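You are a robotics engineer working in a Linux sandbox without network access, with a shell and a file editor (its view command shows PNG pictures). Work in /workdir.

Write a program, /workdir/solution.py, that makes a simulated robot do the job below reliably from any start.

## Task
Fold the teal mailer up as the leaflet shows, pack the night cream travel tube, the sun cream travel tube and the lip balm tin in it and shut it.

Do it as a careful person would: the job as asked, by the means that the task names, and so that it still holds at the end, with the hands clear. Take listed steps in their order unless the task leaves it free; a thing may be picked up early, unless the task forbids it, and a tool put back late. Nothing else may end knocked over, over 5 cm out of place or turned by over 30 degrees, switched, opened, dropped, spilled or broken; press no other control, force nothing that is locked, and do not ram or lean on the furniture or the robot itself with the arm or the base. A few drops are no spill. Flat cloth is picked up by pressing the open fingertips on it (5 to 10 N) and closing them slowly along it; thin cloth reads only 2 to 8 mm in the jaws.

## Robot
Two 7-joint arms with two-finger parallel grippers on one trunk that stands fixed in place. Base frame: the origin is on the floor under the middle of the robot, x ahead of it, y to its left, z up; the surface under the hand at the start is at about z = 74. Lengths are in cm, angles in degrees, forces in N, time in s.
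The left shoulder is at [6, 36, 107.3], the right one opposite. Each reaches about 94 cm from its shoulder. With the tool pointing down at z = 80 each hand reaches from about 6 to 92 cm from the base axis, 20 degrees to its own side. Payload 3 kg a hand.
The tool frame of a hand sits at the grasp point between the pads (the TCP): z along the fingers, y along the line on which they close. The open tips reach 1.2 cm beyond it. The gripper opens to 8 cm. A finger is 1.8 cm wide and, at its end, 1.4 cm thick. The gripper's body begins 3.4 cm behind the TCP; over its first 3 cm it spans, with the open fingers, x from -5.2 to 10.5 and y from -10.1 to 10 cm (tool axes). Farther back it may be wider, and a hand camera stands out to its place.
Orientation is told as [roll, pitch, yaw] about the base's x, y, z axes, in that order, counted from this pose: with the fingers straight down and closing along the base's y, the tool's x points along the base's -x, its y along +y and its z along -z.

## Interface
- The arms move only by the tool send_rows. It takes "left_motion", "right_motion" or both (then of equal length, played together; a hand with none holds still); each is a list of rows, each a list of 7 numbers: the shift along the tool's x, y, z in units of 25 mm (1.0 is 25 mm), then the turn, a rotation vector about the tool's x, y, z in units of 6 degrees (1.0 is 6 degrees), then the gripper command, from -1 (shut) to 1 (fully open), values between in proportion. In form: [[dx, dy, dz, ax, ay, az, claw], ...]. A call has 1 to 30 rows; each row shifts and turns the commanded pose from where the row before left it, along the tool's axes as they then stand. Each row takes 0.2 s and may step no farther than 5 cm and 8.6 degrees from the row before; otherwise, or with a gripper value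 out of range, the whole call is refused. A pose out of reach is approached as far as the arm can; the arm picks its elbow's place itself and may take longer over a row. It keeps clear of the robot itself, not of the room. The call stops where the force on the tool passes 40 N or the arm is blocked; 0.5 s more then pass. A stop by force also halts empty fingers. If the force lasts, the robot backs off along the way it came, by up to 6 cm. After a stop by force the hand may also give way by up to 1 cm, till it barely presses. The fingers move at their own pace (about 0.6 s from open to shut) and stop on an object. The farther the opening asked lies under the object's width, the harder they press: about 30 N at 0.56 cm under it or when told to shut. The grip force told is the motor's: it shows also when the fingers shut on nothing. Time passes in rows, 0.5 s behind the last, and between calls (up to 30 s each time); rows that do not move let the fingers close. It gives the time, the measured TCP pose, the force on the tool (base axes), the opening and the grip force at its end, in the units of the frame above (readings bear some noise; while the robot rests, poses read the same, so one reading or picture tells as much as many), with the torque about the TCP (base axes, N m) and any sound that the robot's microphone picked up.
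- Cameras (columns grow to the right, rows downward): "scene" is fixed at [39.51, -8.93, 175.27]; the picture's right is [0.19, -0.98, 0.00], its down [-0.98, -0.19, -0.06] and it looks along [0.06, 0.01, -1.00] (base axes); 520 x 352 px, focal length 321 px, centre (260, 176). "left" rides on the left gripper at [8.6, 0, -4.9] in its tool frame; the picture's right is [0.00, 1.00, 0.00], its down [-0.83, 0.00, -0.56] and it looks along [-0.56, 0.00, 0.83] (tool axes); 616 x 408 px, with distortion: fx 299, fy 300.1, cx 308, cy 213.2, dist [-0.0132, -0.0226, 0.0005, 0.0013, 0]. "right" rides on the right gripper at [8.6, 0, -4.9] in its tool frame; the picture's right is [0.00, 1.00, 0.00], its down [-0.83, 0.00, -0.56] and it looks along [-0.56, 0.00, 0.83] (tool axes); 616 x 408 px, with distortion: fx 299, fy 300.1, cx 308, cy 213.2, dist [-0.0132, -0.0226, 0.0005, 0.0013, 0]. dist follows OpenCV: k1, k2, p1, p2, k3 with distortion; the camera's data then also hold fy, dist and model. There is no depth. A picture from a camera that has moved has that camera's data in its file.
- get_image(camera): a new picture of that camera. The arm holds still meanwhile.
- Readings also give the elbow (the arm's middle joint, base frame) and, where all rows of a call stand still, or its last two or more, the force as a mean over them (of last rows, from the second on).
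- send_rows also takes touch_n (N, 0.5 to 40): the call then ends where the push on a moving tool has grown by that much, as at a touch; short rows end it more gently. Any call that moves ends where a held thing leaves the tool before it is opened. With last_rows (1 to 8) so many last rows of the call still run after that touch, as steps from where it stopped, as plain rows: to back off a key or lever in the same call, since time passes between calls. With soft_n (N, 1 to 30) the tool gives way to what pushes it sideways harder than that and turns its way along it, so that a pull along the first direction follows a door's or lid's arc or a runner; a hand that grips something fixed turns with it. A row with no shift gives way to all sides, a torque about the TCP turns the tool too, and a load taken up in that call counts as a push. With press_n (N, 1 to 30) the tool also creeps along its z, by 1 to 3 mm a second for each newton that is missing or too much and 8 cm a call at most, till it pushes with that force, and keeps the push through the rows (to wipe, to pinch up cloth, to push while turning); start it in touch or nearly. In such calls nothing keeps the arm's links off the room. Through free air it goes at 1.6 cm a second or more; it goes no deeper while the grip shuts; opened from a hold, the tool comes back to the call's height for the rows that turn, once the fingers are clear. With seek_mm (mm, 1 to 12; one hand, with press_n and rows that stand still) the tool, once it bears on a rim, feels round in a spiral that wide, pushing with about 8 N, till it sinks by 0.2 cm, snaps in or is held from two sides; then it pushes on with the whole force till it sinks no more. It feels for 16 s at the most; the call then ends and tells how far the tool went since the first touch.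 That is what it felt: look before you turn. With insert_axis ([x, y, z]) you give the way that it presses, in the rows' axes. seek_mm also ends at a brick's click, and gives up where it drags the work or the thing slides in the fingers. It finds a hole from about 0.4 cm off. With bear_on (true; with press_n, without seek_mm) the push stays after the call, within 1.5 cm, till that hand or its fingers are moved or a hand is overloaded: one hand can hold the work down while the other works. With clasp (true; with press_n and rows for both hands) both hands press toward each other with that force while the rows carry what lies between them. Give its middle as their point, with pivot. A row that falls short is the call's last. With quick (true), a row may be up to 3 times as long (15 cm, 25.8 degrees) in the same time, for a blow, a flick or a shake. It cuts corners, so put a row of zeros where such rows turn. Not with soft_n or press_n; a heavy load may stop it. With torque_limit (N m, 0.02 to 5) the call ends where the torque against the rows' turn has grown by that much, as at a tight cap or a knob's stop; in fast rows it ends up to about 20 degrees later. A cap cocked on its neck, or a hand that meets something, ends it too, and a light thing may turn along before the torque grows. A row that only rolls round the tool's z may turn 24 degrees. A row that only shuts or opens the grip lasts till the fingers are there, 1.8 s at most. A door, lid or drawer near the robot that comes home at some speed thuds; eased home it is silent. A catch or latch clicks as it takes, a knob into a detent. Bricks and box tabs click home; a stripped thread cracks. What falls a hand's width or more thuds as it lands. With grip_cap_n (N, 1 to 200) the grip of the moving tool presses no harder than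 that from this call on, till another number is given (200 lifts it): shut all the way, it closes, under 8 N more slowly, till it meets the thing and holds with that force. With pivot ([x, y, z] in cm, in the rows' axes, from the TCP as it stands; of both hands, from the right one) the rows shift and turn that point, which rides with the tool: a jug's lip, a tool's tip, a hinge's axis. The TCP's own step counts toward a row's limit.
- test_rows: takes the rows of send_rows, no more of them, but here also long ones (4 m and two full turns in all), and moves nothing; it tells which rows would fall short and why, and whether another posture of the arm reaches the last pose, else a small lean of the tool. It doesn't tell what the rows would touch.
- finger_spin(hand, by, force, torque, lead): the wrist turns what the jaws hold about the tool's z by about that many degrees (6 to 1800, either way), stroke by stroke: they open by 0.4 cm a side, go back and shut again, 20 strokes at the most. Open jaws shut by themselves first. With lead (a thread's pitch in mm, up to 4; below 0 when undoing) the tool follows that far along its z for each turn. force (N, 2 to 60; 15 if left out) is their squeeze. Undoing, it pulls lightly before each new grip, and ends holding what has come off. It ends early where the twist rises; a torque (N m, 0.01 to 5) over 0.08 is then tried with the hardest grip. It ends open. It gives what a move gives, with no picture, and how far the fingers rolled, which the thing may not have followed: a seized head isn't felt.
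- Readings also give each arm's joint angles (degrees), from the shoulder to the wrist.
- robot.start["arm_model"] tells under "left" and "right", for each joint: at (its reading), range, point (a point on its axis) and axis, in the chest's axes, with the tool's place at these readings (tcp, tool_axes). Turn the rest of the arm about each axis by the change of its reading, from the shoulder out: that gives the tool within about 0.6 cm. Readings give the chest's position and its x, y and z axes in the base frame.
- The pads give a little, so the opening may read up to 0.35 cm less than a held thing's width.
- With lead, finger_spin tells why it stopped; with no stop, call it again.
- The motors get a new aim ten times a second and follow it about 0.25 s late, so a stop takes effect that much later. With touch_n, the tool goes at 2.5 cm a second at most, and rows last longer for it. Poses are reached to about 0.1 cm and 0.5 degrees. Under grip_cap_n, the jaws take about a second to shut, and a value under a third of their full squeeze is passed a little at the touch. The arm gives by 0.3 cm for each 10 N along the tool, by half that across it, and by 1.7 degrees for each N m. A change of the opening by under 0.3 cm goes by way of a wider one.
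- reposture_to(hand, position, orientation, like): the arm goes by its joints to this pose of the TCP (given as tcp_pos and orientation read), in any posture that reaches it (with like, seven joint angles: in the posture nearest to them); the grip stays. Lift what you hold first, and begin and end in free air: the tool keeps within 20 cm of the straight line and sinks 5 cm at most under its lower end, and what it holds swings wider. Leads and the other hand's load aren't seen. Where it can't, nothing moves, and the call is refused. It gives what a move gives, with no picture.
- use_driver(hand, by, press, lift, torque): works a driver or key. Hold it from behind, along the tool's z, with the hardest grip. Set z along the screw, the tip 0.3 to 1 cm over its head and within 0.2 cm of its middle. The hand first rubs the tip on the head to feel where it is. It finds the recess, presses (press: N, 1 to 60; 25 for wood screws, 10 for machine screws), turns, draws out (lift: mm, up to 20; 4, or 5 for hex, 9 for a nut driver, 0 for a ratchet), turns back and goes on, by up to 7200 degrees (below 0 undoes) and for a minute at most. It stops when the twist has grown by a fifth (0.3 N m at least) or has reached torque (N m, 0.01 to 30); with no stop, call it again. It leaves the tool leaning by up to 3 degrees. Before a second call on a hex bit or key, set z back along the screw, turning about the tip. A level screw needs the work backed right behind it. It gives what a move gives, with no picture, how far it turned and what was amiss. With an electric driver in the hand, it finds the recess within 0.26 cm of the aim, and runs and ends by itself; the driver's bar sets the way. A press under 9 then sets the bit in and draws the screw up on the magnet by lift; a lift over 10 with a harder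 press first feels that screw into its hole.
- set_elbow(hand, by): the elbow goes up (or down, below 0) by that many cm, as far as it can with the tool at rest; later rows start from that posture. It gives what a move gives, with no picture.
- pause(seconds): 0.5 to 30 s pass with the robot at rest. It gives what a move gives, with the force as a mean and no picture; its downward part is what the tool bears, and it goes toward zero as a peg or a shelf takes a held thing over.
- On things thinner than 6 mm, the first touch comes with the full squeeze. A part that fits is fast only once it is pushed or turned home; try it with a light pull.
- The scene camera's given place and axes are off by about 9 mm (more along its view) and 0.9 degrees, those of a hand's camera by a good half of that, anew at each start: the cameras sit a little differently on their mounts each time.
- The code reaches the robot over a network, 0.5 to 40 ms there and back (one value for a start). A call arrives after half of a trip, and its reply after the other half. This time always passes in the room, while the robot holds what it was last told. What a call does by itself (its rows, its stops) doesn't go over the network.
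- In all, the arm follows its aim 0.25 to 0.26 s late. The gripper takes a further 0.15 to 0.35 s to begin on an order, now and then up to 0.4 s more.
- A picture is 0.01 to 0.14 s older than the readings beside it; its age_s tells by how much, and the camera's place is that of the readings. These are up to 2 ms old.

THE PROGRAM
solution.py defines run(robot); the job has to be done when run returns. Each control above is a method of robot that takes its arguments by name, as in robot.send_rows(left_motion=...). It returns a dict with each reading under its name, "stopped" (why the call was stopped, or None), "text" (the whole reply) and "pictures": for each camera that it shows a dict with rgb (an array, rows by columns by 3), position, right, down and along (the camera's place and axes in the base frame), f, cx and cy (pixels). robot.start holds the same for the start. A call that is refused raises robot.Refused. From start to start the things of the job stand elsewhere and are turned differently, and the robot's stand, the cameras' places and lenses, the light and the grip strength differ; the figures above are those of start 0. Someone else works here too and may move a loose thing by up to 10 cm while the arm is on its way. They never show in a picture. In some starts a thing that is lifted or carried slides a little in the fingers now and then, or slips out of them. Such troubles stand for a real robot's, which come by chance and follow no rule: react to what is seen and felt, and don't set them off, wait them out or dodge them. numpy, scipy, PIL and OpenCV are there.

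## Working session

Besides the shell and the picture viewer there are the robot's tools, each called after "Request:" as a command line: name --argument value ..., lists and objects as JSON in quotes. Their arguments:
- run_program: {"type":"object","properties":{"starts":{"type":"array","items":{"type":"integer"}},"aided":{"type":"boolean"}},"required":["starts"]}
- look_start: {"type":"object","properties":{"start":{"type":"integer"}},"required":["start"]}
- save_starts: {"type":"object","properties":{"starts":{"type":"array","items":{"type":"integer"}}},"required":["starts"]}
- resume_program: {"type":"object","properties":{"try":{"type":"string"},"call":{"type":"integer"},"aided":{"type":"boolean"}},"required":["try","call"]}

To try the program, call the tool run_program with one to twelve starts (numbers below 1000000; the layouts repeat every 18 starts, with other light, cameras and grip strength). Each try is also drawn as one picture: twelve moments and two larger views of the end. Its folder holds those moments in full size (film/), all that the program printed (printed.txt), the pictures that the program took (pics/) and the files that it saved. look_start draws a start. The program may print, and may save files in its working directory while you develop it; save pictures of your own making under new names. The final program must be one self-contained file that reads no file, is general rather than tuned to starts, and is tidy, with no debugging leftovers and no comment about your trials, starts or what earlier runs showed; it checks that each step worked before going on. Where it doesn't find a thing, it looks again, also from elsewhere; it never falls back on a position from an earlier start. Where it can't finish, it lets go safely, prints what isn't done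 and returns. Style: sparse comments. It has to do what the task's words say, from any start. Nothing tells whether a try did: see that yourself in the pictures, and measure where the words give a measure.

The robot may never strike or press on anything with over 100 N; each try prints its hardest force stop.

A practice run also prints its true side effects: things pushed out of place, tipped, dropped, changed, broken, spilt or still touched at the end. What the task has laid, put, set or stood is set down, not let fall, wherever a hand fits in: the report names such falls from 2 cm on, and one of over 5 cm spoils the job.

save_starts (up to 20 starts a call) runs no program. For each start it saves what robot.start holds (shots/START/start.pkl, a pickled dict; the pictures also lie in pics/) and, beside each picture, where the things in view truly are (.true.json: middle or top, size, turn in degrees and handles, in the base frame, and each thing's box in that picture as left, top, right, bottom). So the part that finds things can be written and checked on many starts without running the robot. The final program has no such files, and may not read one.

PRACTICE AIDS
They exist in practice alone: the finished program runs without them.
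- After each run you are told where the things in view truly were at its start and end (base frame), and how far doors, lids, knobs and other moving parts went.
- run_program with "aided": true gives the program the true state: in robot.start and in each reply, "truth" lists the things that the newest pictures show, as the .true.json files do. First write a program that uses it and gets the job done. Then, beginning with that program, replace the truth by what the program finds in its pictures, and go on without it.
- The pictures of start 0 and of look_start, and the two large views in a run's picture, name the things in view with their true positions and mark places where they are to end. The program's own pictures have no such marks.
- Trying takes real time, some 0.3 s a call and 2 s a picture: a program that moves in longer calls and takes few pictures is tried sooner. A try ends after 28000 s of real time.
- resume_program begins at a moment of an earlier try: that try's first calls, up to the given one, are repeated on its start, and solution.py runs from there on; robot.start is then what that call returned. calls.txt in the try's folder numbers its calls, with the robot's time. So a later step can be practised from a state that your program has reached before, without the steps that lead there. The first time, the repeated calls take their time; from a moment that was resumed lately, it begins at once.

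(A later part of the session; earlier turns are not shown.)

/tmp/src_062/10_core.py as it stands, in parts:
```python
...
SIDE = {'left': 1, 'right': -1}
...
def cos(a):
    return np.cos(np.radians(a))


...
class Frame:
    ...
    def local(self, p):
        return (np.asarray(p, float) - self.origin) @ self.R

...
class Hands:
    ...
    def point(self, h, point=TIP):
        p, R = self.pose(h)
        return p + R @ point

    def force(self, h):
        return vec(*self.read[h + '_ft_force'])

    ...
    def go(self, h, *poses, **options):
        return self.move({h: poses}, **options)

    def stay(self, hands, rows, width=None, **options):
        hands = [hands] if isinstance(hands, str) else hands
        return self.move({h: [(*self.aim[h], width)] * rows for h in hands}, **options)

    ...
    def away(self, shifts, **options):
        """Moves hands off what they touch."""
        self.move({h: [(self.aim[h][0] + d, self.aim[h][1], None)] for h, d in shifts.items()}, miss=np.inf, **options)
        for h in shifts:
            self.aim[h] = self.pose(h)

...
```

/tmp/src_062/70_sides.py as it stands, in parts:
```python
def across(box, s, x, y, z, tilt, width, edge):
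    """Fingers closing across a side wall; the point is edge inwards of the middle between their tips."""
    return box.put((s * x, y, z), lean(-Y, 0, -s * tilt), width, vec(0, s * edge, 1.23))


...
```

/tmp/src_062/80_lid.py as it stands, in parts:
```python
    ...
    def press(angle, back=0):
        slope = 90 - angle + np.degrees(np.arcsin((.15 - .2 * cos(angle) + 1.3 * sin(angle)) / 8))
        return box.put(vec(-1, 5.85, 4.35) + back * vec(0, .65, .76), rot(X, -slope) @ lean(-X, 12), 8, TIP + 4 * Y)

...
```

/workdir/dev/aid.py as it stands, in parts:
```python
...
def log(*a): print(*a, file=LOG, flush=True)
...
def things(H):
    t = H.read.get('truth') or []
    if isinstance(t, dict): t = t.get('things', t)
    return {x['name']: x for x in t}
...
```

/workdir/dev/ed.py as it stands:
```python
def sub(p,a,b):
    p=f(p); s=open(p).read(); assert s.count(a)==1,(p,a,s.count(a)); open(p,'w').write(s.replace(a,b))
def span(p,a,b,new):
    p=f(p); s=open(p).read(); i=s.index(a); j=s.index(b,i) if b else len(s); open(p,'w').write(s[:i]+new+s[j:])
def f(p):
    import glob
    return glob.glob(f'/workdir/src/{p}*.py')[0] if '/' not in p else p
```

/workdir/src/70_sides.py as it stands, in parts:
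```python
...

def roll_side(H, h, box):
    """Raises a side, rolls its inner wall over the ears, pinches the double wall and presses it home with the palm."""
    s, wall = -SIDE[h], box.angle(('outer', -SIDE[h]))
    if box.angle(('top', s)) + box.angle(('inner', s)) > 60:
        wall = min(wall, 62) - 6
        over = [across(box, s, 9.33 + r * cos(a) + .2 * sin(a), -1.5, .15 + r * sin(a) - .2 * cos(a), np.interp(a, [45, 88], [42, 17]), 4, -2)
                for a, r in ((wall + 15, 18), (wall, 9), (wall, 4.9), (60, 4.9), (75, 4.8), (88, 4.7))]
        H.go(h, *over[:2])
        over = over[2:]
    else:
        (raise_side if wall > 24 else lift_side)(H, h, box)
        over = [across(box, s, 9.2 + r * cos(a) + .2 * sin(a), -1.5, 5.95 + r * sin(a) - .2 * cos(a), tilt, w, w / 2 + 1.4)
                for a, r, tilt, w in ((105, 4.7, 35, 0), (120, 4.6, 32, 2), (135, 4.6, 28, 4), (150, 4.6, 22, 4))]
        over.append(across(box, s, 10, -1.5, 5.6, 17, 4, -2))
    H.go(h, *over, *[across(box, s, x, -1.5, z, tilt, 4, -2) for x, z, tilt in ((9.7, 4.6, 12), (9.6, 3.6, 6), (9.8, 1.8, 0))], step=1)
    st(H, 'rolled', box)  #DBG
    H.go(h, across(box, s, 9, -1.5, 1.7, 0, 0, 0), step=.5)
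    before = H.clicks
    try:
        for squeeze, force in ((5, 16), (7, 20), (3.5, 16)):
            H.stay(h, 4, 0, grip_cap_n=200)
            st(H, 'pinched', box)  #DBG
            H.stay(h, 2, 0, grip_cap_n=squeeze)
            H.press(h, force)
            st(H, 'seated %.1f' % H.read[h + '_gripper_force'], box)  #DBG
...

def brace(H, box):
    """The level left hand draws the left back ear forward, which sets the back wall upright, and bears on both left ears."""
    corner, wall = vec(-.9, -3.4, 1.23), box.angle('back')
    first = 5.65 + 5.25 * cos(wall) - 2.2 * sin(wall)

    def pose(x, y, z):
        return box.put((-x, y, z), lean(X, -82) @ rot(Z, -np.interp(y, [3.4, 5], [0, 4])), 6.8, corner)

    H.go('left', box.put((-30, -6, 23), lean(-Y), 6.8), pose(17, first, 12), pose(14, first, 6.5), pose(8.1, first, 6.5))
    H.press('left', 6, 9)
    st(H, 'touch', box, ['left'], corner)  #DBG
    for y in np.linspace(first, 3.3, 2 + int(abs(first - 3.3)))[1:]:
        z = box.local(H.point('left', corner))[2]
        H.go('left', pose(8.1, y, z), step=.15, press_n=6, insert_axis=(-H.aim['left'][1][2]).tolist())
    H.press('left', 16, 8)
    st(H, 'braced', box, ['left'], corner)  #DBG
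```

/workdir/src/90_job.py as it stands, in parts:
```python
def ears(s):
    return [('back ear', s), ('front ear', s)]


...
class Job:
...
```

View /workdir/pics/m.png

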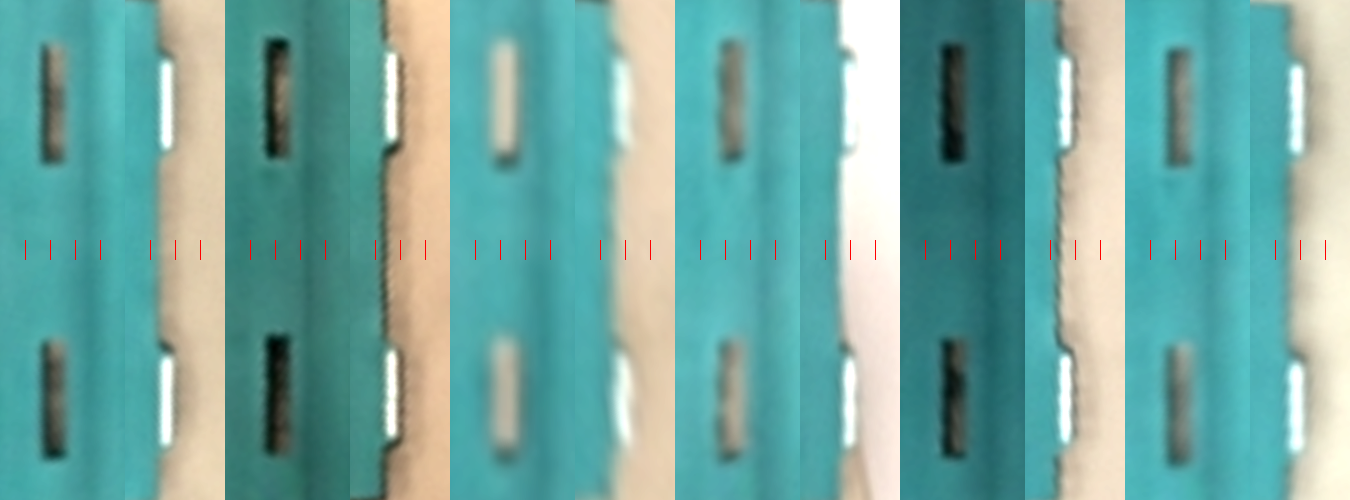

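```bash
cd /workdir
python3 - <<'E'
exec(open('dev/ed.py').read())
span('70',"    H.go(h, across(box, s, 9, -1.5, 1.7, 0, 0, 0), step=.5)","def brace",'''    try:
        seat_side(H, h, box)
    finally:
        H.stay(h, 2, 4, grip_cap_n=200, may_stop=True)
    H.away({h: 9 * Z})


''')
sub('70','def roll_side(H, h, box):\n    """Raises a side, rolls its inner wall over the ears, pinches the double wall and presses it home with the palm."""','''def seat_side(H, h, box):
    """The fingers hold the inner wall over its slots, just short of the ears, and the palm presses the tabs home."""
    clicks = H.clicks + 2
    for width in (1, 1.15, .9):
        H.go(h, across(box, -SIDE[h], 9, -1.5, 1.7, 0, 0, 0), step=.5)
        sw(H, 'pinched', box, h)  #DBG
        H.go(h, *[(*H.aim[h], w) for w in (0, 0, 0, 0, 1.7, 1.7, 1.7, width, width, width)])
        sw(H, 'held', box, h)  #DBG
        H.press(h, 14)
        sw(H, 'pressed', box, h)  #DBG
        if H.clicks < clicks:
            H.stay(h, 5, 0, grip_cap_n=8)
            sw(H, 'swept', box, h)  #DBG
        H.stay(h, 3, 1.35, grip_cap_n=200)
        H.press(h, 18, 5)
        sw(H, 'seated', box, h)  #DBG
        if H.clicks >= clicks:
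            return
        H.away({h: Z})


def roll_side(H, h, box):
    """Raises a side and rolls its inner wall over the ears."""''')
E
cat >> dev/aid.py <<'E'
def sw(H,tag,box,h):
    t=things(H); g=lambda k:t.get(f'teal mailer {h} '+k,{}).get('now',np.nan); o,p,i=g('outer wall'),g('wall top'),g('inner wall')
    x=9.33+5.49*cos(o)+.68*cos(o+p)+5.5*cos(o+p+i)
    log(f"[{H.n}] seat:{tag} tip{box.local(H.point(h)).round(2)} f{(H.force(h)@box.R).round(1)} w{H.width(h):.2f} g{H.read[h+'_gripper_force']:.1f} o{o} t{p} i{i} x={x:.2f}")
E
cat > dev/t.py <<'E'
_until=Job.until
Job.until=lambda s,w,d,a,tries=2:_until(s,w,d,a,tries if 'push' in w or 'clear' in w else 3)
E
python3 dev/mock.py | tail -1; dev/b
```

```text
the lid 34
```

Request:
run_program --starts '[18,20,22,24]' --aided true

```text
start 18: the program ran to its end; ended at 807 s after 403 calls; force stops 1, the hardest at 40 N; side effects: none; picture: runs/064_start18/film.png
truly, at the start (base frame, cm): teal mailer middle [52.9, 2.0, 74.1], turned -128.0 degrees; night cream travel tube middle [56.4, 23.9, 74.8], turned -63.0 degrees; teal mailer inside top [53.2, 1.7, 74.3], turned -128.0 degrees; sun cream travel tube middle [41.7, -33.9, 74.8], turned -112.0 degrees; lip balm tin middle [53.5, -37.7, 74.9], turned 155.0 degrees; teal mailer left front ear middle [53.5, 16.1, 74.1], turned to -0.0 degrees (shut 90.0, open 0.0); teal mailer left inner wall middle [64.2, 16.3, 74.1], turned to 0.0 degrees (shut 90.0, open 0.0); teal mailer left wall top middle [62.3, 13.9, 74.1], turned to 0.0 degrees (shut 90.0, open 0.0); teal mailer left outer wall middle [60.4, 11.5, 74.1], turned to -0.0 degrees (shut 90.0, open 0.0); teal mailer front wall middle [46.3, 7.2, 74.1], turned to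 0.0 degrees (shut 90.0, open 0.0); teal mailer left back ear middle [66.5, 5.8, 74.1], turned to 0.0 degrees (shut 90.0, open 0.0); teal mailer back wall middle [59.5, -3.2, 74.1], turned to -0.0 degrees (shut 90.0, open 0.0); teal mailer left lid wing middle [72.4, -0.4, 74.1], turned to 0.0 degrees (shut 90.0, open 0.0); teal mailer right front ear middle [39.3, -1.9, 74.1], turned to -0.0 degrees (shut 90.0, open 0.0); teal mailer lid middle [65.9, -8.3, 74.1], turned to -0.0 degrees (shut 90.0, open 0.0); teal mailer right outer wall middle [45.4, -7.5, 74.1], turned to -0.0 degrees (shut 90.0, open 0.0)
truly, at the end (base frame, cm): teal mailer left wall top middle [54.2, 9.8, 79.7], turned to 82.8 degrees (shut 90.0, open 0.0); teal mailer right wall top middle [54.9, -8.2, 79.7], turned to 86.6 degrees (shut 90.0, open 0.0); teal mailer left outer wall middle [54.2, 10.2, 76.9], turned to 89.5 degrees (shut 90.0, open 0.0); teal mailer left lid wing middle [54.2, 8.8, 77.5], turned to 95.2 degrees (shut 90.0, open 0.0); teal mailer left inner wall middle [54.2, 9.5, 77.0], turned to 96.4 degrees (shut 90.0, open 0.0); teal mailer right outer wall middle [54.9, -8.5, 76.9], turned to 89.5 degrees (shut 90.0, open 0.0); teal mailer right lid wing middle [54.9, -7.2, 77.5], turned to 96.0 degrees (shut 90.0, open 0.0); teal mailer right inner wall middle [54.9, -7.8, 77.0], turned to 92.7 degrees (shut 90.0, open 0.0); teal mailer lid middle [54.6, 0.8, 79.5], turned to 90.6 degrees (shut 90.0, open 0.0); teal mailer front wall middle [48.9, 0.6, 76.9], turned to 89.5 degrees (shut 90.0, open 0.0); teal mailer back wall middle [60.2, 1.1, 76.9], turned to 90.9 degrees (shut 90.0, open 0.0)
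truly, parts that move: teal mailer left front ear turns from 90 (shut) to 0 (open) degrees: -0 at the start, -0 to 152.6 on the way, 89.5 at the end; teal mailer left inner wall turns from 90 (shut) to 0 (open) degrees: 0 at the start, 0 to 110.1 on the way, 96.4 at the end; teal mailer left wall top turns from 90 (shut) to 0 (open) degrees: 0 at the start, 0 to 98.8 on the way, 82.8 at the end; teal mailer left outer wall turns from 90 (shut) to 0 (open) degrees: -0 at the start, -0.1 to 90.4 on the way, 89.5 at the end; teal mailer front wall turns from 90 (shut) to 0 (open) degrees: 0 at the start, 0 to 132.4 on the way, 89.5 at the end; teal mailer left back ear turns from 90 (shut) to 0 (open) degrees: 0 at the start, 0 to 90 on the way, 89.5 at the end; teal mailer back wall turns from 90 (shut) to 0 (open) degrees: -0 at the start, -0.2 to 114.9 on the way, 90.9 at the end; teal mailer left lid wing turns from 90 (shut) to 0 (open) degrees: 0 at the start, -1.5 to 172 on the way, 95.2 at the end
Trouble with the right side wall: stopped in row 3 (left hand): the force on the tool passed its limit at 40 N (the readings are from after the stop); the commanded pose is now the measured one
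Trouble with the left side wall: stopped in row 7 (left hand): the held thing left the tool; the commanded pose is now the measured one
Trouble with packing the night cream tube: stopped in row 10 (left hand): the held thing left the tool; the commanded pose is now the measured one
The mailer is folded, packed and shut.

start 20: the program ran to its end; ended at 179 s after 99 calls; force stops 0; side effects: none; picture: runs/064_start20/film.png
truly, at the start (base frame, cm): teal mailer middle [56.7, -0.3, 74.1], turned -131.0 degrees; night cream travel tube middle [56.6, 28.2, 74.8], turned -70.0 degrees; teal mailer inside top [57.0, -0.6, 74.3], turned -131.0 degrees; sun cream travel tube middle [51.0, -27.1, 74.8], turned -108.0 degrees; lip balm tin middle [76.7, -36.7, 74.9], turned 120.0 degrees; teal mailer right lid wing middle [62.6, -19.1, 74.1], turned to 0.0 degrees (shut 90.0, open 0.0); teal mailer left front ear middle [58.1, 13.7, 74.1], turned to -0.0 degrees (shut 90.0, open 0.0); teal mailer left outer wall middle [64.7, 8.8, 74.1], turned to -0.0 degrees (shut 90.0, open 0.0); teal mailer left wall top middle [66.8, 11.1, 74.1], turned to 0.0 degrees (shut 90.0, open 0.0); teal mailer left inner wall middle [68.8, 13.4, 74.1], turned to 0.0 degrees (shut 90.0, open 0.0); teal mailer right back ear middle [55.4, -14.4, 74.1], turned to 0.0 degrees (shut 90.0, open 0.0); teal mailer front wall middle [50.5, 5.2, 74.1], turned to 0.0 degrees (shut 90.0, open 0.0); teal mailer left back ear middle [70.5, 2.8, 74.1], turned to 0.0 degrees (shut 90.0, open 0.0); teal mailer tuck flap middle [75.2, -16.5, 74.1], turned to -0.0 degrees (shut 90.0, open 0.0); teal mailer right inner wall middle [44.7, -14.0, 74.1], turned to 0.0 degrees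 (shut 90.0, open 0.0); teal mailer lid middle [69.3, -11.3, 74.1], turned to -0.0 degrees (shut 90.0, open 0.0)
truly, at the end (base frame, cm): teal mailer middle [55.2, 0.1, 74.2], turned -155.0 degrees; night cream travel tube middle [55.4, 36.9, 74.8], turned -89.0 degrees; teal mailer inside top [55.4, -0.3, 74.3], turned -155.0 degrees; sun cream travel tube middle [54.8, -37.0, 74.8], turned -91.0 degrees; lip balm tin middle [76.7, -36.7, 74.9], turned 120.0 degrees; teal mailer right lid wing middle [53.0, -19.4, 74.2], turned to 0.1 degrees (shut 90.0, open 0.0); teal mailer right back ear middle [48.3, -12.2, 74.2], turned to 0.1 degrees (shut 90.0, open 0.0); teal mailer front wall middle [52.5, 6.2, 76.7], turned to 67.7 degrees (shut 90.0, open 0.0); teal mailer left front ear middle [62.9, 10.9, 76.6], turned to -0.1 degrees (shut 90.0, open 0.0); teal mailer tuck flap middle [65.5, -22.2, 74.2], turned to 0.0 degrees (shut 90.0, open 0.0); teal mailer lid middle [62.2, -15.0, 74.2], turned to 0.2 degrees (shut 90.0, open 0.0); teal mailer back wall middle [58.8, -7.5, 74.1], turned to 0.1 degrees (shut 90.0, open 0.0); teal mailer right front ear middle [42.0, 1.4, 76.6], turned to -0.1 degrees (shut 90.0, open 0.0); teal mailer right wall top middle [41.4, -6.2, 74.2], turned to -0.0 degrees (shut 90.0, open 0.0); teal mailer right inner wall middle [38.7, -7.5, 74.2], turned to -0.0 degrees (shut 90.0, open 0.0); teal mailer right outer wall middle [44.2, -4.9, 74.2], turned to 0.1 degrees (shut 90.0, open 0.0)
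truly, parts that move: teal mailer right lid wing turns from 90 (shut) to 0 (open) degrees: 0 at the start, 0 to 0.1 on the way, 0.1 at the end; teal mailer left front ear turns from 90 (shut) to 0 (open) degrees: -0 at the start, -0.1 to -0 on the way, -0.1 at the end; teal mailer left outer wall turns from 90 (shut) to 0 (open) degrees: -0 at the start, -0 to 0.2 on the way, 0.1 at the end; teal mailer left wall top turns from 90 (shut) to 0 (open) degrees: 0 at the start, 0 to 0 on the way, -0 at the end; teal mailer left inner wall turns from 90 (shut) to 0 (open) degrees: 0 at the start, 0 to 0 on the way, 0 at the end; teal mailer right back ear turns from 90 (shut) to 0 (open) degrees: 0 at the start, 0 to 0.1 on the way, 0.1 at the end; teal mailer front wall turns from 90 (shut) to 0 (open) degrees: 0 at the start, 0 to 134.2 on the way, 67.7 at the end; teal mailer left back ear turns from 90 (shut) to 0 (open) degrees: 0 at the start, 0 to 0.2 on the way, 0.2 at the end
Stopped: moving the mailer did not succeed. Not done: folding the mailer, packing the lip balm tin, packing the sun cream tube, packing the night cream tube, shutting the lid.

start 22: the program ran to its end; ended at 810 s after 410 calls; force stops 4, the hardest at 53 N; side effects: none; picture: runs/064_start22/film.png
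truly, at the start (base frame, cm): teal mailer middle [62.6, 11.5, 74.1], turned -155.0 degrees; night cream travel tube middle [62.4, 37.7, 74.8], turned -51.0 degrees; teal mailer inside top [62.8, 11.1, 74.3], turned -155.0 degrees; sun cream travel tube middle [48.6, -18.4, 74.8], turned -77.0 degrees; lip balm tin middle [60.3, -28.6, 74.9], turned -171.0 degrees; teal mailer right front ear middle [48.7, 14.2, 74.1], turned to -0.0 degrees (shut 90.0, open 0.0); teal mailer front wall middle [59.1, 19.1, 74.1], turned to 0.0 degrees (shut 90.0, open 0.0); teal mailer right lid wing middle [60.5, -8.0, 74.1], turned to 0.0 degrees (shut 90.0, open 0.0); teal mailer right outer wall middle [51.7, 6.4, 74.1], turned to -0.0 degrees (shut 90.0, open 0.0); teal mailer tuck flap middle [73.0, -10.7, 74.1], turned to -0.0 degrees (shut 90.0, open 0.0); teal mailer right wall top middle [48.9, 5.1, 74.1], turned to 0.0 degrees (shut 90.0, open 0.0); teal mailer right inner wall middle [46.1, 3.8, 74.1], turned to 0.0 degrees (shut 90.0, open 0.0); teal mailer lid middle [69.7, -3.6, 74.1], turned to -0.0 degrees (shut 90.0, open 0.0); teal mailer left front ear middle [69.5, 23.8, 74.1], turned to -0.0 degrees (shut 90.0, open 0.0); teal mailer right back ear middle [55.7, -0.8, 74.1], turned to 0.0 degrees (shut 90.0, open 0.0); teal mailer back wall middle [66.2, 3.9, 74.1], turned to -0.0 degrees (shut 90.0, open 0.0)
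truly, at the end (base frame, cm): teal mailer middle [68.9, -4.2, 74.1], turned -88.0 degrees; night cream travel tube middle [68.4, 0.6, 75.1], turned -88.0 degrees; teal mailer inside top [69.3, -4.1, 74.3], turned -88.0 degrees; sun cream travel tube middle [68.7, -7.8, 75.1], turned -88.0 degrees; lip balm tin middle [65.7, -3.8, 75.2], turned -166.0 degrees; teal mailer tuck flap middle [63.2, -4.4, 86.1], turned to 34.6 degrees (shut 90.0, open 0.0); teal mailer right lid wing middle [69.1, -12.2, 81.3], turned to 94.4 degrees (shut 90.0, open 0.0); teal mailer right wall top middle [69.3, -13.2, 79.7], turned to 86.9 degrees (shut 90.0, open 0.0); teal mailer right outer wall middle [69.3, -13.5, 76.9], turned to 89.5 degrees (shut 90.0, open 0.0); teal mailer lid middle [70.1, -4.1, 82.9], turned to 53.3 degrees (shut 90.0, open 0.0); teal mailer left lid wing middle [68.5, 3.8, 81.3], turned to 95.5 degrees (shut 90.0, open 0.0); teal mailer left wall top middle [68.6, 4.9, 79.7], turned to 88.8 degrees (shut 90.0, open 0.0); teal mailer front wall middle [63.3, -4.4, 76.9], turned to 91.4 degrees (shut 90.0, open 0.0); teal mailer left outer wall middle [68.6, 5.2, 76.9], turned to 89.5 degrees (shut 90.0, open 0.0); teal mailer left inner wall middle [68.6, 4.5, 77.0], turned to 90.5 degrees (shut 90.0, open 0.0)
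truly, parts that move: teal mailer right front ear turns from 90 (shut) to 0 (open) degrees: -0 at the start, -1.3 to 150.4 on the way, 89.5 at the end; teal mailer front wall turns from 90 (shut) to 0 (open) degrees: 0 at the start, 0 to 135.1 on the way, 91.4 at the end; teal mailer right lid wing turns from 90 (shut) to 0 (open) degrees: 0 at the start, -0.2 to 172 on the way, 94.4 at the end; teal mailer right outer wall turns from 90 (shut) to 0 (open) degrees: -0 at the start, -0 to 90.4 on the way, 89.5 at the end; teal mailer tuck flap turns from 90 (shut) to 0 (open) degrees: -0 at the start, -0 to 96.4 on the way, 34.6 at the end; teal mailer right wall top turns from 90 (shut) to 0 (open) degrees: 0 at the start, 0 to 99.3 on the way, 86.9 at the end; teal mailer right inner wall turns from 90 (shut) to 0 (open) degrees: 0 at the start, 0 to 111.8 on the way, 92.4 at the end; teal mailer lid turns from 90 (shut) to 0 (open) degrees: -0 at the start, -1.4 to 87.8 on the way, 53.3 at the end
Trouble with the right ears: stopped in row 4 (left hand): the force on the tool passed its limit at 44 N (the readings are from after the stop); the commanded pose is now the measured one
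Trouble with moving the mailer: stopped in row 15 (left hand): the force on the tool passed its limit at 44 N (the readings are from after the stop); the commanded pose is now the measured one
Trouble with moving the mailer: stopped in row 15 (left hand): the force on the tool passed its limit at 53 N (the readings are from after the stop); the commanded pose is now the measured one
Trouble with moving the mailer: stopped in row 16 (left hand): the force on the tool passed its limit at 42 N (the readings are from after the stop); the commanded pose is now the measured one
Stopped: moving the mailer did not succeed. Not done: shutting the lid.

start 24: the program ran to its end; ended at 564 s after 263 calls; force stops 2, the hardest at 40 N; side effects: none; picture: runs/064_start24/film.png
truly, at the start (base frame, cm): teal mailer middle [52.6, 17.1, 74.1], turned 157.0 degrees; night cream travel tube middle [47.0, 39.4, 74.8], turned -109.0 degrees; teal mailer inside top [52.4, 16.7, 74.3], turned 157.0 degrees; sun cream travel tube middle [51.7, -14.6, 74.8], turned -123.0 degrees; lip balm tin middle [40.2, -14.0, 74.9], turned -132.0 degrees; teal mailer left lid wing middle [55.5, -2.3, 74.1], turned to 0.0 degrees (shut 90.0, open 0.0); teal mailer front wall middle [55.8, 24.8, 74.1], turned to 0.0 degrees (shut 90.0, open 0.0); teal mailer tuck flap middle [43.1, -5.6, 74.1], turned to -0.0 degrees (shut 90.0, open 0.0); teal mailer right front ear middle [45.2, 29.1, 74.1], turned to -0.0 degrees (shut 90.0, open 0.0); teal mailer lid middle [46.2, 1.7, 74.1], turned to -0.0 degrees (shut 90.0, open 0.0); teal mailer left back ear middle [60.0, 5.0, 74.1], turned to 0.0 degrees (shut 90.0, open 0.0); teal mailer left front ear middle [66.4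, 20.2, 74.1], turned to -0.0 degrees (shut 90.0, open 0.0); teal mailer back wall middle [49.4, 9.3, 74.1], turned to -0.0 degrees (shut 90.0, open 0.0); teal mailer right outer wall middle [41.4, 21.7, 74.1], turned to -0.0 degrees (shut 90.0, open 0.0); teal mailer right wall top middle [38.6, 22.9, 74.1], turned to -0.0 degrees (shut 90.0, open 0.0); teal mailer left wall top middle [66.6, 11.2, 74.1], turned to 0.0 degrees (shut 90.0, open 0.0)
truly, at the end (base frame, cm): teal mailer middle [54.0, 3.3, 79.1], turned -112.0 degrees; night cream travel tube middle [52.8, 45.0, 74.8], turned -89.0 degrees; teal mailer inside top [54.3, 3.2, 78.9], turned -112.0 degrees; sun cream travel tube middle [55.7, -37.1, 74.8], turned -89.0 degrees; lip balm tin middle [45.5, -44.0, 74.9], turned -132.0 degrees; teal mailer left front ear middle [58.3, 12.0, 85.0], turned to 74.7 degrees (shut 90.0, open 0.0); teal mailer left inner wall middle [61.0, 20.2, 79.2], turned to -0.1 degrees (shut 90.0, open 0.0); teal mailer front wall middle [52.8, 3.8, 86.4], turned to 61.4 degrees (shut 90.0, open 0.0); teal mailer left wall top middle [59.8, 17.4, 79.2], turned to 0.3 degrees (shut 90.0, open 0.0); teal mailer right front ear middle [51.0, -5.8, 85.0], turned to 76.5 degrees (shut 90.0, open 0.0); teal mailer left outer wall middle [58.6, 14.5, 79.2], turned to 0.5 degrees (shut 90.0, open 0.0); teal mailer right wall top middle [52.9, -10.0, 81.3], turned to 48.1 degrees (shut 90.0, open 0.0); teal mailer right inner wall middle [54.9, -8.0, 81.9], turned to 59.9 degrees (shut 90.0, open 0.0); teal mailer right outer wall middle [51.5, -7.6, 80.1], turned to 51.3 degrees (shut 90.0, open 0.0); teal mailer left back ear middle [62.4, 10.0, 76.6], turned to 81.4 degrees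 (shut 90.0, open 0.0); teal mailer right back ear middle [55.4, -7.1, 76.6], turned to 86.4 degrees (shut 90.0, open 0.0)
truly, parts that move: teal mailer left lid wing turns from 90 (shut) to 0 (open) degrees: 0 at the start, -0.1 to 0.9 on the way, 0.7 at the end; teal mailer front wall turns from 90 (shut) to 0 (open) degrees: 0 at the start, 0 to 130.7 on the way, 61.4 at the end; teal mailer tuck flap turns from 90 (shut) to 0 (open) degrees: -0 at the start, -0 to 1.7 on the way, 1.2 at the end; teal mailer right front ear turns from 90 (shut) to 0 (open) degrees: -0 at the start, -0.1 to 152.4 on the way, 76.5 at the end; teal mailer lid turns from 90 (shut) to 0 (open) degrees: -0 at the start, -0.6 to 7.1 on the way, -0.4 at the end; teal mailer left back ear turns from 90 (shut) to 0 (open) degrees: 0 at the start, 0 to 92.7 on the way, 81.4 at the end; teal mailer left front ear turns from 90 (shut) to 0 (open) degrees: -0 at the start, -0 to 150.5 on the way, 74.7 at the end; teal mailer back wall turns from 90 (shut) to 0 (open) degrees: -0 at the start, -0.3 to 114.9 on the way, 62.6 at the end
Trouble with the right side wall: stopped in row 3 (left hand): the force on the tool passed its limit at 40 N (the readings are from after the stop); the commanded pose is now the measured one
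Trouble with the right side wall: stopped in row 1 (left hand): the force on the tool passed its limit at 40 N (the readings are from after the stop); the commanded pose is now the measured one
Stopped: the mailer does not look as it should. Not done: folding the mailer, packing the lip balm tin, packing the sun cream tube, packing the night cream tube, shutting the lid.
```

```bash
cd /workdir; Q=1 dev/L 064 '*' '!!|GIVE|DONE|FORCE|SHORT|heard|felt|seat:' 150
```

```text
## 064_start18 403 807.1 s get_image
 felt True 74.01000936696616 [1.3 -1. -0.4]
 (190) stopped in row 3 (left hand): FORCE at 40 N
!! trouble stopped in row 3 (left hand): FORCE at 40 N (the readings are from after the stop); the commanded pose is now the mea
[218] seat:pinched tip[8.65 -1.37 1.75] f[-4.8 1. 0.7] w0.91 g38.0 o89.8 t74.2 i106.0 x=8.70
[219] seat:held tip[8.79 -1.46 1.71] f[-2. 0.8 -0.5] w1.03 g1.2 o89.8 t73.6 i106.5 x=8.69
 (220) heard: click, click
[220] seat:pressed tip[8.73 -1.37 1.2] f[-1.6 -1. 13.7] w1.02 g0.3 o89.8 t82.0 i97.9 x=8.65
[222] seat:seated tip[8.6 -1.35 1.14] f[0.9 -4.9 17.9] w1.32 g0.0 o90.5 t88.2 i92.3 x=8.70
[241] seat:pinched tip[-9.02 -1.41 2.03] f[-2.5 -0.5 6.4] w0.91 g38.5 o90.0 t70.0 i110.1 x=8.70
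[242] seat:held tip[-9.03 -1.51 1.74] f[-3.1 -1.5 1.5] w1.07 g7.9 o90.4 t68.9 i108.2 x=8.42
 (243) heard: click, click | stopped in row 7 (left hand): the held thing left the tool; the commanded pose is now the measured one | ARMS gap 1.8 l5 
!! trouble stopped in row 7 (left hand): the held thing left the tool; the commanded pose is now the measured one
!! trouble stopped in row 10 (left hand): the held thing left the tool; the commanded pose is now the measured one
DONE t=807
## 064_start20 99 178.8 s get_image
 felt True 73.97999999999999 [0.8 0.1 0.2]
GIVE UP moving the mailer did not succeed
## 064_start22 410 810.4 s get_image
 felt True 74.02001873390664 [-0.1 0. 0.6]
 (159) stopped in row 4 (left hand): FORCE at 44 N
!! trouble stopped in row 4 (left hand): FORCE at 44 N (the readings are from after the stop); the commanded pose is now the mea
[206] seat:pinched tip[9. -1.47 2.05] f[-1.6 -2.1 8.9] w0.88 g30.9 o90.0 t69.9 i110.1 x=8.69
[207] seat:held tip[8.98 -1.59 1.68] f[-2. -1.6 1.2] w1.08 g2.3 o89.8 t69.5 i108.2 x=8.47
[208] seat:pressed tip[8.97 -1.46 1.33] f[1.3 -1.2 12.1] w1.07 g5.5 o89.8 t69.7 i108.2 x=8.49
[209] seat:swept tip[8.98 -1.46 1.32] f[2.1 -4.6 13.4] w1.08 g8.9 o89.8 t69.7 i108.4 x=8.51
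[211] seat:seated tip[8.9 -1.4 1.33] f[3.1 -4.2 18.] w1.34 g0.1 o90.3 t69.4 i108.8 x=8.52
[213] seat:pinched tip[9.06 -1.53 1.68] f[-1.3 -0. 0.] w0.91 g31.1 o90.0 t69.3 i110.8 x=8.70
[214] seat:held tip[9.01 -1.53 1.77] f[-1.5 -0.3 0.6] w1.22 g4.0 o89.6 t69.9 i105.6 x=8.26
[215] seat:pressed tip[9.02 -1.43 1.32] f[0.7 -2.2 13.4] w1.22 g4.2 o89.6 t69.8 i106.2 x=8.31
[216] seat:swept tip[9.03 -1.43 1.32] f[-0.6 -0.8 11.] w1.22 g8.2 o89.7 t69.8 i106.3 x=8.32
[218] seat:seated tip[9.03 -1.39 1.32] f[4.3 -3.9 16.4] w1.39 g0.1 o89.7 t70.4 i106.4 x=8.38
[220] seat:pinched tip[9.09 -1.51 1.73] f[-0.3 0.7 0.7] w0.90 g30.7 o90.1 t68.2 i111.8 x=8.70
[221] seat:held tip[9.11 -1.55 1.76] f[2.4 -0.3 -0.6] w0.93 g3.4 o90.0 t70.8 i109.3 x=8.70
 (222) heard: click, click
[222] seat:pressed tip[9.08 -1.41 1.21] f[5.5 -1.9 14.2] w0.94 g4.9 o90.1 t82.0 i98.4 x=8.69
[224] seat:seated tip[8.89 -1.38 1.13] f[0.8 -5.5 17.8] w1.35 g0.0 o90.4 t88.4 i92.0 x=8.69
[243] seat:pinched tip[-9.07 -1.45 1.93] f[-0.4 -0.7 6.] w0.91 g30.7 o89.8 t75.6 i104.7 x=8.70
[244] seat:held tip[-9.07 -1.48 1.71] f[2. 1.3 -0.1] w1.04 g0.8 o89.7 t77.2 i102.0 x=8.59
 (245) heard: click, click | ARMS gap 1.8 l5 l5 | q [22,34,6,124,-8,23,32] [35,29,1,128,72,20,-120]
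[245] seat:pressed tip[-9.01 -1.39 1.16] f[-1.6 -4.4 13.7] w1.07 g1.7 o89.8 t84.9 i94.3 x=8.58
[247] seat:seated tip[-8.92 -1.4 1.11] f[-2.1 -6.2 17.9] w1.35 g0.1 o90.5 t89.1 i90.5 x=8.61
 (387) stopped in row 15 (left hand): FORCE at 44 N
!! trouble stopped in row 15 (left hand): FORCE at 44 N (the readings are from after the stop); the commanded pose is now the me
 (395) stopped in row 15 (left hand): FORCE at 53 N
!! trouble stopped in row 15 (left hand): FORCE at 53 N (the readings are from after the stop); the commanded pose is now the me
 (403) stopped in row 16 (left hand): FORCE at 42 N
!! trouble stopped in row 16 (left hand): FORCE at 42 N (the readings are from after the stop); the commanded pose is now the me
GIVE UP moving the mailer did not succeed
## 064_start24 263 563.8 s get_image
 felt True 74.00000749358092 [0.3 -0.2 -0.1]
 (208) stopped in row 3 (left hand): FORCE at 40 N
!! trouble stopped in row 3 (left hand): FORCE at 40 N (the readings are from after the stop); the commanded pose is now the mea
[237] seat:pinched tip[9.02 -1.32 1.82] f[2.1 1.8 3.1] w0.89 g27.3 o90.0 t69.1 i111.0 x=8.70
[238] seat:held tip[9. -1.35 1.77] f[1.9 0. 2.7] w1.20 g4.3 o89.7 t69.7 i106.7 x=8.35
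[239] seat:pressed tip[8.92 -1.32 1.39] f[2.8 -2.6 12.8] w1.21 g4.4 o89.8 t69.7 i106.9 x=8.37
[240] seat:swept tip[8.93 -1.32 1.39] f[3.2 -0.3 12.3] w1.16 g7.9 o89.8 t69.7 i107.0 x=8.38
[242] seat:seated tip[8.88 -1.27 1.34] f[4.3 -6.4 18.2] w1.36 g0.2 o90.4 t69.5 i107.4 x=8.39
 (244) stopped in row 1 (left hand): FORCE at 40 N
!! trouble stopped in row 1 (left hand): FORCE at 40 N (the readings are from after the stop); the commanded pose is now the mea
GIVE UP the mailer does not look as it should
```

```bash
cd /workdir
dev/L 064 20 . 200 | tail -12; echo; dev/L 064 24 . 260 | sed -n '/right side wall/,$p' | sed -E 's/ [lr]w=[-0-9]+//g' | grep -v seat: | tail -32
```

```text
[67] look [49.1 -0.] -90.2 fit1.00 mis0.003 err[0.1 -0.] -0.2 F=68/68
== the back wall t=122
== moving the mailer t=122
[71] dragged l:[0. -5.6 2.8] f[0.8 -1.1 3.] w0.2 M[54.7, 2.0, 74.2],-155.0,0 F=90
[78] look [55.4 0.2] -155.3 fit0.97 mis0.004 err[0.1 0.] -0.3 F=68/68
== moving the mailer t=143
[82] dragged l:[0. -5.7 2.9] f[3.6 -1. 13.2] w0.2 M[54.3, 2.0, 74.1],-155.0,0 F=91
[88] look [55.1 0.3] -155.5 fit0.98 mis0.004 err[0.1 0.] -0.5 F=67/68
== moving the mailer t=159
[92] dragged l:[-0. -5.5 2.9] f[-0.1 0.4 7.7] w0.3 M[54.6, 1.8, 74.2],-155.0,0 F=90
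[99] look [55.3 0.1] -155.3 fit0.96 mis0.003 err[0.1 0.] -0.3 F=67/68
GIVE UP moving the mailer did not succeed

== the right side wall t=362
== loosening the right side t=362
[175] hold l:[-4.9 -5.6 3.2] f[-0.2 0.1 9.4] w0.3 M[54.2, 0.2, 74.1],-89.0,0 F=89 B=59 lfe=76 rfe=77 lbe=86 rbe=88
[177] tipped l:[-4.8 -3.3 7.7] f[0.1 0.4 0.6] w0.3 r:[26.3 -3.4 28.8] f[-0. -0.2 0.8] w8.0 M[54.7, 0.1, 76.6],-89.0,25 F=90 B=60 lfe=76 rfe=77 lbe=86 rbe=88
[180] caught l:[-4.9 -5.7 3.2] f[0.3 -0. 8.5] w0.3 r:[21.1 -3.2 1.4] f[1.3 -0.5 0.3] w0.0 M[54.2, 0.3, 74.2],-88.0,0 F=89 B=60 lfe=76 rfe=77 lbe=86 ro=10 rt=6 ri=6
[181] lifted l:[-4.9 -5.6 3.1] f[-0.5 1. 6.3] w0.3 r:[8.8 -1.4 10.] f[1.8 -0.7 -0.5] w0.0 M[54.2, 0.2, 74.1],-89.0,0 F=89 lfe=76 rfe=90 lbe=86 rbe=91 ro=90 rt=10 ri=9
[189] look [54. 0.4] -88.8 fit0.96 mis0.005 err[0.1 0.2] 0.2 ro=43/41 F=67/nan B=60/nan
[193] hold r:[0.1 -5.6 3.2] f[2.1 -1.2 11.3] w0.3 M[54.1, 0.2, 74.1],-89.0,0 F=89 B=61 lfe=76 rfe=84 lbe=85 rbe=88 ro=38
[196] touch l:[-8.2 6.3 5.6] f[-0.7 0.4 5.8] w6.8 M[54.1, 0.2, 74.1],-89.0,0 F=89 B=61 lfe=76 rfe=84 lbe=86 ro=38
[201] braced l:[-8.2 3.4 5.2] f[-1.1 -0.6 15.6] w6.8 M[54.1, 0.2, 74.1],-89.0,0 F=90 B=91 lfe=76 rfe=84 lbe=88 rbe=88
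[206] raised l:[-8. 0. 6.] f[-1.3 -0.5 16.9] w6.8 r:[10.5 -1.5 10.2] f[0.9 1. -0.5] w0.0 M[54.1, 0.2, 74.2],-89.0,0 lfe=76 rfe=89 lbe=88 rbe=89 ro=88 rt=4 ri=3
[207] rolled l:[-8. 0. 6.] f[-0.8 0.3 16.9] w6.8 r:[7.7 -1.5 1.9] f[-2. 0.7 1.1] w4.0 M[54.1, 0.2, 74.1],-89.0,0 F=90 lfe=77 rfe=90 lbe=89 rbe=90 ro=90 rt=99 ri=42
 (208) stopped in row 3 (left hand): FORCE at 40 N
!! trouble stopped in row 3 (left hand): FORCE at 40 N (the readings are from after the stop); the commanded pose is now the mea
[209] trouble l:[-8. 0.2 6.2] f[-1.1 -0.1 5.2] w6.8 r:[8.6 -1.3 2.1] f[-0.5 0.4 -0.7] w4.0 M[54.2, 0.8, 74.1],-89.0,0 F=83 lfe=80 rfe=89 lbe=93 rbe=89 ro=88 rt=70 ri=88
[220] look [53.9 1.8] -93.3 fit0.93 mis0.006 err[0.1 0.1] 0.7 F=67/nan B=66/nan rbe=75/nan rfe=76/77 ro=51/50 rt=43/51 ri=64/57 lbe=76/83 lfe=77/76
== the right side wall t=464
[224] hold r:[-0.2 -5.6 3.2] f[2.2 -1.5 9.8] w0.3 M[53.9, 1.8, 74.1],-93.0,0 F=90 B=65 lfe=76 rfe=86 lbe=83 rbe=87 ro=47 rt=51 ri=56
[227] touch l:[-8. 5.8 5.7] f[-0.3 -0. 4.6] w6.8 M[54.0, 1.7, 74.1],-94.0,0 F=90 B=65 lfe=76 rfe=86 lbe=84 ri=56
[231] braced l:[-8.2 3.4 5.1] f[-1.3 0.2 15.8] w6.8 M[54.0, 1.7, 74.1],-94.0,0 F=90 B=90 lfe=76 rfe=86 lbe=81 ri=56
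[236] rolled l:[-8. 0.1 6.] f[-0.9 -0.3 18.3] w6.7 r:[7.7 -1.4 1.8] f[1.3 -0. 1.] w4.0 M[54.0, 1.7, 74.1],-94.0,0 F=90 lfe=77 rfe=89 lbe=82 rbe=89 ro=88 rt=70 ri=76
 (244) stopped in row 1 (left hand): FORCE at 40 N
!! trouble stopped in row 1 (left hand): FORCE at 40 N (the readings are from after the stop); the commanded pose is now the mea
[245] trouble l:[-7.9 0. 6.1] f[-0.4 -0.6 2.8] w6.8 r:[9. -1.3 1.5] f[-1. 0.4 0.1] w4.0 M[54.0, 1.7, 74.1],-94.0,0 F=89 lfe=75 rfe=89 lbe=83 rbe=89 ro=88 rt=69 ri=91
[257] look [64.6 -0.6] -146.4 fit0.14 mis0.560 err[10.6 -3.9] -34.4 TILT62 F=30/61 B=62/nan rbe=75/86 rfe=120/76 ro=38/51 rt=-6/48 ri=52/60 lbe=60/81 lfe=77/75
[260] look [65.3 -0.2] 66.6 fit0.18 mis0.346 err[11.3 -3.5] 178.6 TILT62 F=14/61 B=60/nan rbe=64/86 rfe=120/76 ro=121/51 rt=-8/48 ri=49/60 lbe=-18/81 lfe=121/75
[263] look [65. -1.2] 63.7 fit0.13 mis0.323 err[11. -4.5] 175.7 TILT62 F=14/61 B=60/nan rbe=109/86 rfe=121/76 ro=118/51 rt=-15/48 ri=50/60 lbe=19/81 lfe=123/75
GIVE UP the mailer does not look as it should
```

```bash
cd /workdir; Q=1 dev/L 064 22 . 260 | sed -n '/the right wing/,$p' | head -34; Q=1 dev/L 064 22 . 260 | sed -n '/the right ears/,/side wall/p'; Q=1 dev/L 064 18 . 260 | sed -n '/== the lid/,$p'; Q=1 dev/L 064 18 . 260 | grep -E '^\[(18[5-9]|19[0-2])'
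```

```text
== the right wing t=678
[350] hold l:[-0.4 -5.7 2.8] f[-2.8 -3.7 10.4] w0.2 M[54.5, 0.2, 74.1],-90.0,0 F=90 B=90 lo=90 rt=87
[355] wing pinched l:[-0.4 -5.7 2.8] f[-1.7 -0. 7.9] w0.2 r:[5.7 5.5 11.7] f[2.2 -0.7 2.8] w0.6 M[54.6, 0.2, 74.1],-90.0,0 F=90 lo=90 rw=172
[364] look [54.7 0.4] -90.0 fit0.72 mis0.017 err[0.2 0.2] 0.0 rw=93/95 L=1/nan
== the lid t=714
[367] tuck held r:[5.5 5.7 18.7] f[-1.4 -0.2 3.8] w0.3 M[54.5, 0.2, 74.2],-90.0,0 F=90 B=90 rt=87 lw=96 rw=95
[368] tuck carried r:[5.6 -4.5 13.5] f[-0.3 1. 2.2] w0.3 M[57.0, 0.2, 75.0],-90.0,9 F=90 B=91 L=48 T=17 rt=87 lw=96 rw=95
[370] lid met l:[-1. 3.2 7.4] f[0.6 2.2 5.1] w8.0 r:[5.5 -4.9 13.4] f[0.6 -3.1 -0.3] w0.3 M[54.8, 0.2, 74.1],-89.0,0 B=91 L=47 T=26 lt=89 lw=96 rw=95
[376] tuck pushed l:[-1.3 3.5 7.] f[-1.4 13.5 -0.5] w8.0 r:[-0.1 -4.8 8.1] f[0.9 -16.3 8.2] w0.0 M[56.0, 0.3, 74.1],-86.0,0 F=90 B=91 L=64 T=96 lt=89 lw=96 rw=94
[377] down l:[-1.3 3.3 6.7] f[-1.2 12.7 -1.4] w8.0 r:[-0.1 -5.1 7.5] f[1.6 -12.2 6.5] w0.0 M[55.9, 0.3, 74.1],-86.0,0 F=91 B=91 L=68 T=94 lt=89 lw=96 rw=94
[378] down l:[-1.2 2.9 6.5] f[-2.3 7.6 0.6] w8.0 r:[-0. -5.6 6.8] f[1.7 -7.5 3.4] w0.0 M[55.7, 0.3, 74.1],-86.0,0 F=91 B=91 L=71 T=91 lt=89 lw=96 rw=94
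[379] down l:[-1.2 2.7 6.2] f[-0.4 7.6 0.2] w8.0 r:[0. -5.8 6.2] f[0.6 -6.5 2.3] w0.0 M[55.7, 0.3, 74.1],-86.0,0 F=91 B=91 L=74 T=88 lt=89 lw=96 rw=94
[381] shut l:[-1. 2.1 5.5] f[0.2 2.1 11.7] w8.0 r:[-0.1 -10.6 9.2] f[-0.6 -0.8 0.7] w0.0 M[55.1, 0.2, 74.1],-86.0,0 F=91 B=91 L=86 T=40 lt=89 lw=96 rw=94
[386] look [56.1 0.1] -87.6 fit0.73 mis0.018 err[-0.1 0.] -0.6 L=49/nan T=39/40
== the lid t=762
== moving the mailer t=762
 (387) stopped in row 15 (left hand): FORCE at 44 N
!! trouble stopped in row 15 (left hand): FORCE at 44 N (the readings are from after the stop); the commanded pose is now the me
[387] trouble l:[0.2 -6.1 5.6] f[-0.2 -0.5 5.3] w5.0 r:[25.6 -5.5 28.8] f[0.3 -0.1 -1.3] w8.0 M[59.9, -1.5, 74.1],-87.0,0 F=91 L=86 T=45 lt=89 lw=96 rw=94
[394] look [61.1 -1.4] -87.9 fit0.79 mis0.015 err[0.1 0.1] 0.1 L=54/50 T=40/46
== moving the mailer t=778
 (395) stopped in row 15 (left hand): FORCE at 53 N
!! trouble stopped in row 15 (left hand): FORCE at 53 N (the readings are from after the stop); the commanded pose is now the me
[395] trouble l:[0.5 -6.1 5.7] f[-0.9 -0.4 3.5] w5.0 r:[24.2 -11. 28.8] f[0.2 -0.3 -0.1] w8.0 M[64.4, -2.9, 74.1],-88.0,0 F=91 L=87 T=34 lt=89 lw=96 rw=94
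[402] look [65.5 -2.7] -88.5 fit0.77 mis0.018 err[0.1 0.2] -0.5 L=56/52 T=31/36
== moving the mailer t=794
 (403) stopped in row 16 (left hand): FORCE at 42 N
!! trouble stopped in row 16 (left hand): FORCE at 42 N (the readings are from after the stop); the commanded pose is now the me
[403] trouble l:[0.4 -6. 5.9] f[-0.7 -1. 5.8] w5.3 r:[22.9 -15.1 28.8] f[-0.2 -0.8 -1.1] w8.0 M[68.5, -4.2, 74.1],-88.0,0 F=91 L=88 T=29 lt=89 lw=96 rw=94
[410] look [68.9 -4.1] -88.9 fit0.72 mis0.018 err[0. 0.1] -0.9 L=55/53 T=34/35
GIVE UP moving the mailer did not succeed
== the right ears t=296
[152] hold l:[-5.4 -5.7 3.] f[-1. -2.4 11.3] w0.3 M[55.8, 0.1, 74.1],-90.0,0 F=90 B=61
[155] back ear r:[8.7 2.4 9.2] f[-1.1 0.5 0.6] w2.6 M[55.9, 0.1, 74.1],-90.0,0 F=90 B=57
[157] front ear r:[11.9 -2.4 10.] f[-0.2 -0.5 0.3] w0.0 M[55.9, 0.1, 74.1],-90.0,0 F=90 B=57 rbe=86
 (159) stopped in row 4 (left hand): FORCE at 44 N
!! trouble stopped in row 4 (left hand): FORCE at 44 N (the readings are from after the stop); the commanded pose is now the mea
[159] trouble l:[-5.8 -6.2 2.6] f[-2.4 3.8 0.2] w0.3 r:[21.6 -2.5 17.9] f[-2. 0.8 -0.3] w0.0 M[55.7, 0.3, 74.3],-90.0,1 F=78 B=60 rbe=86
[171] look [55.7 0.] -91.3 fit0.96 mis0.006 err[0.1 -0.1] -0.3 rbe=75/86 rfe=76/76 F=70/nan B=60/nan
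== the right side wall t=347
== the lid t=758
[385] tuck held r:[5.4 5.7 18.8] f[0.7 -0.4 3.6] w0.3 M[54.3, 0.7, 74.2],-91.0,0 F=90 B=90 rt=87 lw=95 rw=96
[386] tuck carried r:[5.5 -4.6 13.3] f[0.7 -0.5 3.4] w0.3 M[54.6, 0.6, 74.1],-90.0,0 F=90 B=90 L=49 T=27 rt=87 lw=95 rw=96
[388] lid met l:[-1. 3.2 7.4] f[0.9 2.3 4.9] w8.0 r:[5.5 -5. 13.2] f[-0.2 -2.8 -0.1] w0.3 M[54.6, 0.7, 74.1],-90.0,0 B=90 L=50 T=26 lt=83 lw=95 rw=96
[394] tuck pushed l:[-1.1 3.1 7.] f[-0.4 5.6 -0.2] w8.0 r:[-0. -4.6 7.9] f[-0.1 -4.6 2.8] w0.0 M[55.1, 0.8, 74.1],-88.0,0 F=90 B=91 L=61 T=118 li=96 lw=95 rw=96
[395] down l:[-1. 2.8 6.8] f[0.2 3.2 -3.] w8.0 r:[-0. -5. 7.2] f[0.7 -4.1 2.5] w0.0 M[55.0, 0.8, 74.2],-88.0,0 F=90 B=91 L=65 T=114 li=96 lw=95 rw=96
[396] down l:[-1.1 2.5 6.5] f[-0.1 3. -0.3] w8.0 r:[0. -5.5 6.7] f[0.8 -4.7 2.8] w0.0 M[55.0, 0.7, 74.1],-88.0,0 F=90 B=91 L=68 T=106 li=96 lw=95 rw=96
 (397) ARMS gap 1.8 body blk | q [28,42,0,94,25,65,-75] [-83,-43,134,137,14,-7,51]
[397] down l:[-1. 2.4 6.4] f[-0.9 2.5 3.4] w8.0 r:[0. -5.7 6.1] f[0.4 -4.2 0.5] w0.0 M[55.0, 0.7, 74.1],-88.0,0 F=90 B=91 L=71 T=102 li=96 lw=95 rw=96
[399] shut l:[-1.1 1.9 5.1] f[0.1 1.3 0.8] w8.0 r:[0.1 -10.7 9.1] f[0.3 -0.2 0.1] w0.0 M[54.6, 0.8, 74.1],-88.0,0 F=90 B=91 L=91 T=89 li=96 lw=95 rw=96
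[403] look [54.4 0.7] -88.0 fit0.82 mis0.017 err[-0.2 -0.1] 0.0 L=107/nan T=90/nan
DONE t=807
[188] raised l:[-8.1 0. 6.] f[-1.2 1.1 16.1] w6.8 r:[10.6 -1.4 10.2] f[1. -0. 0.5] w0.0 M[53.8, 0.0, 74.2],-91.0,0 rbe=89 rw=-2
[189] rolled l:[-8. 0.1 6.] f[-0.5 1.4 14.8] w6.8 r:[7.8 -1.5 1.9] f[-1.7 -0.1 0.6] w4.0 M[53.8, 0.0, 74.1],-91.0,0 F=90 rbe=89
[191] trouble l:[-8. 0.1 6.1] f[0.3 -1.2 1.3] w6.8 r:[8.5 -1.4 1.9] f[-0.9 0.4 0.5] w4.0 M[53.8, 0.5, 74.1],-90.0,0 F=84 rbe=90
```

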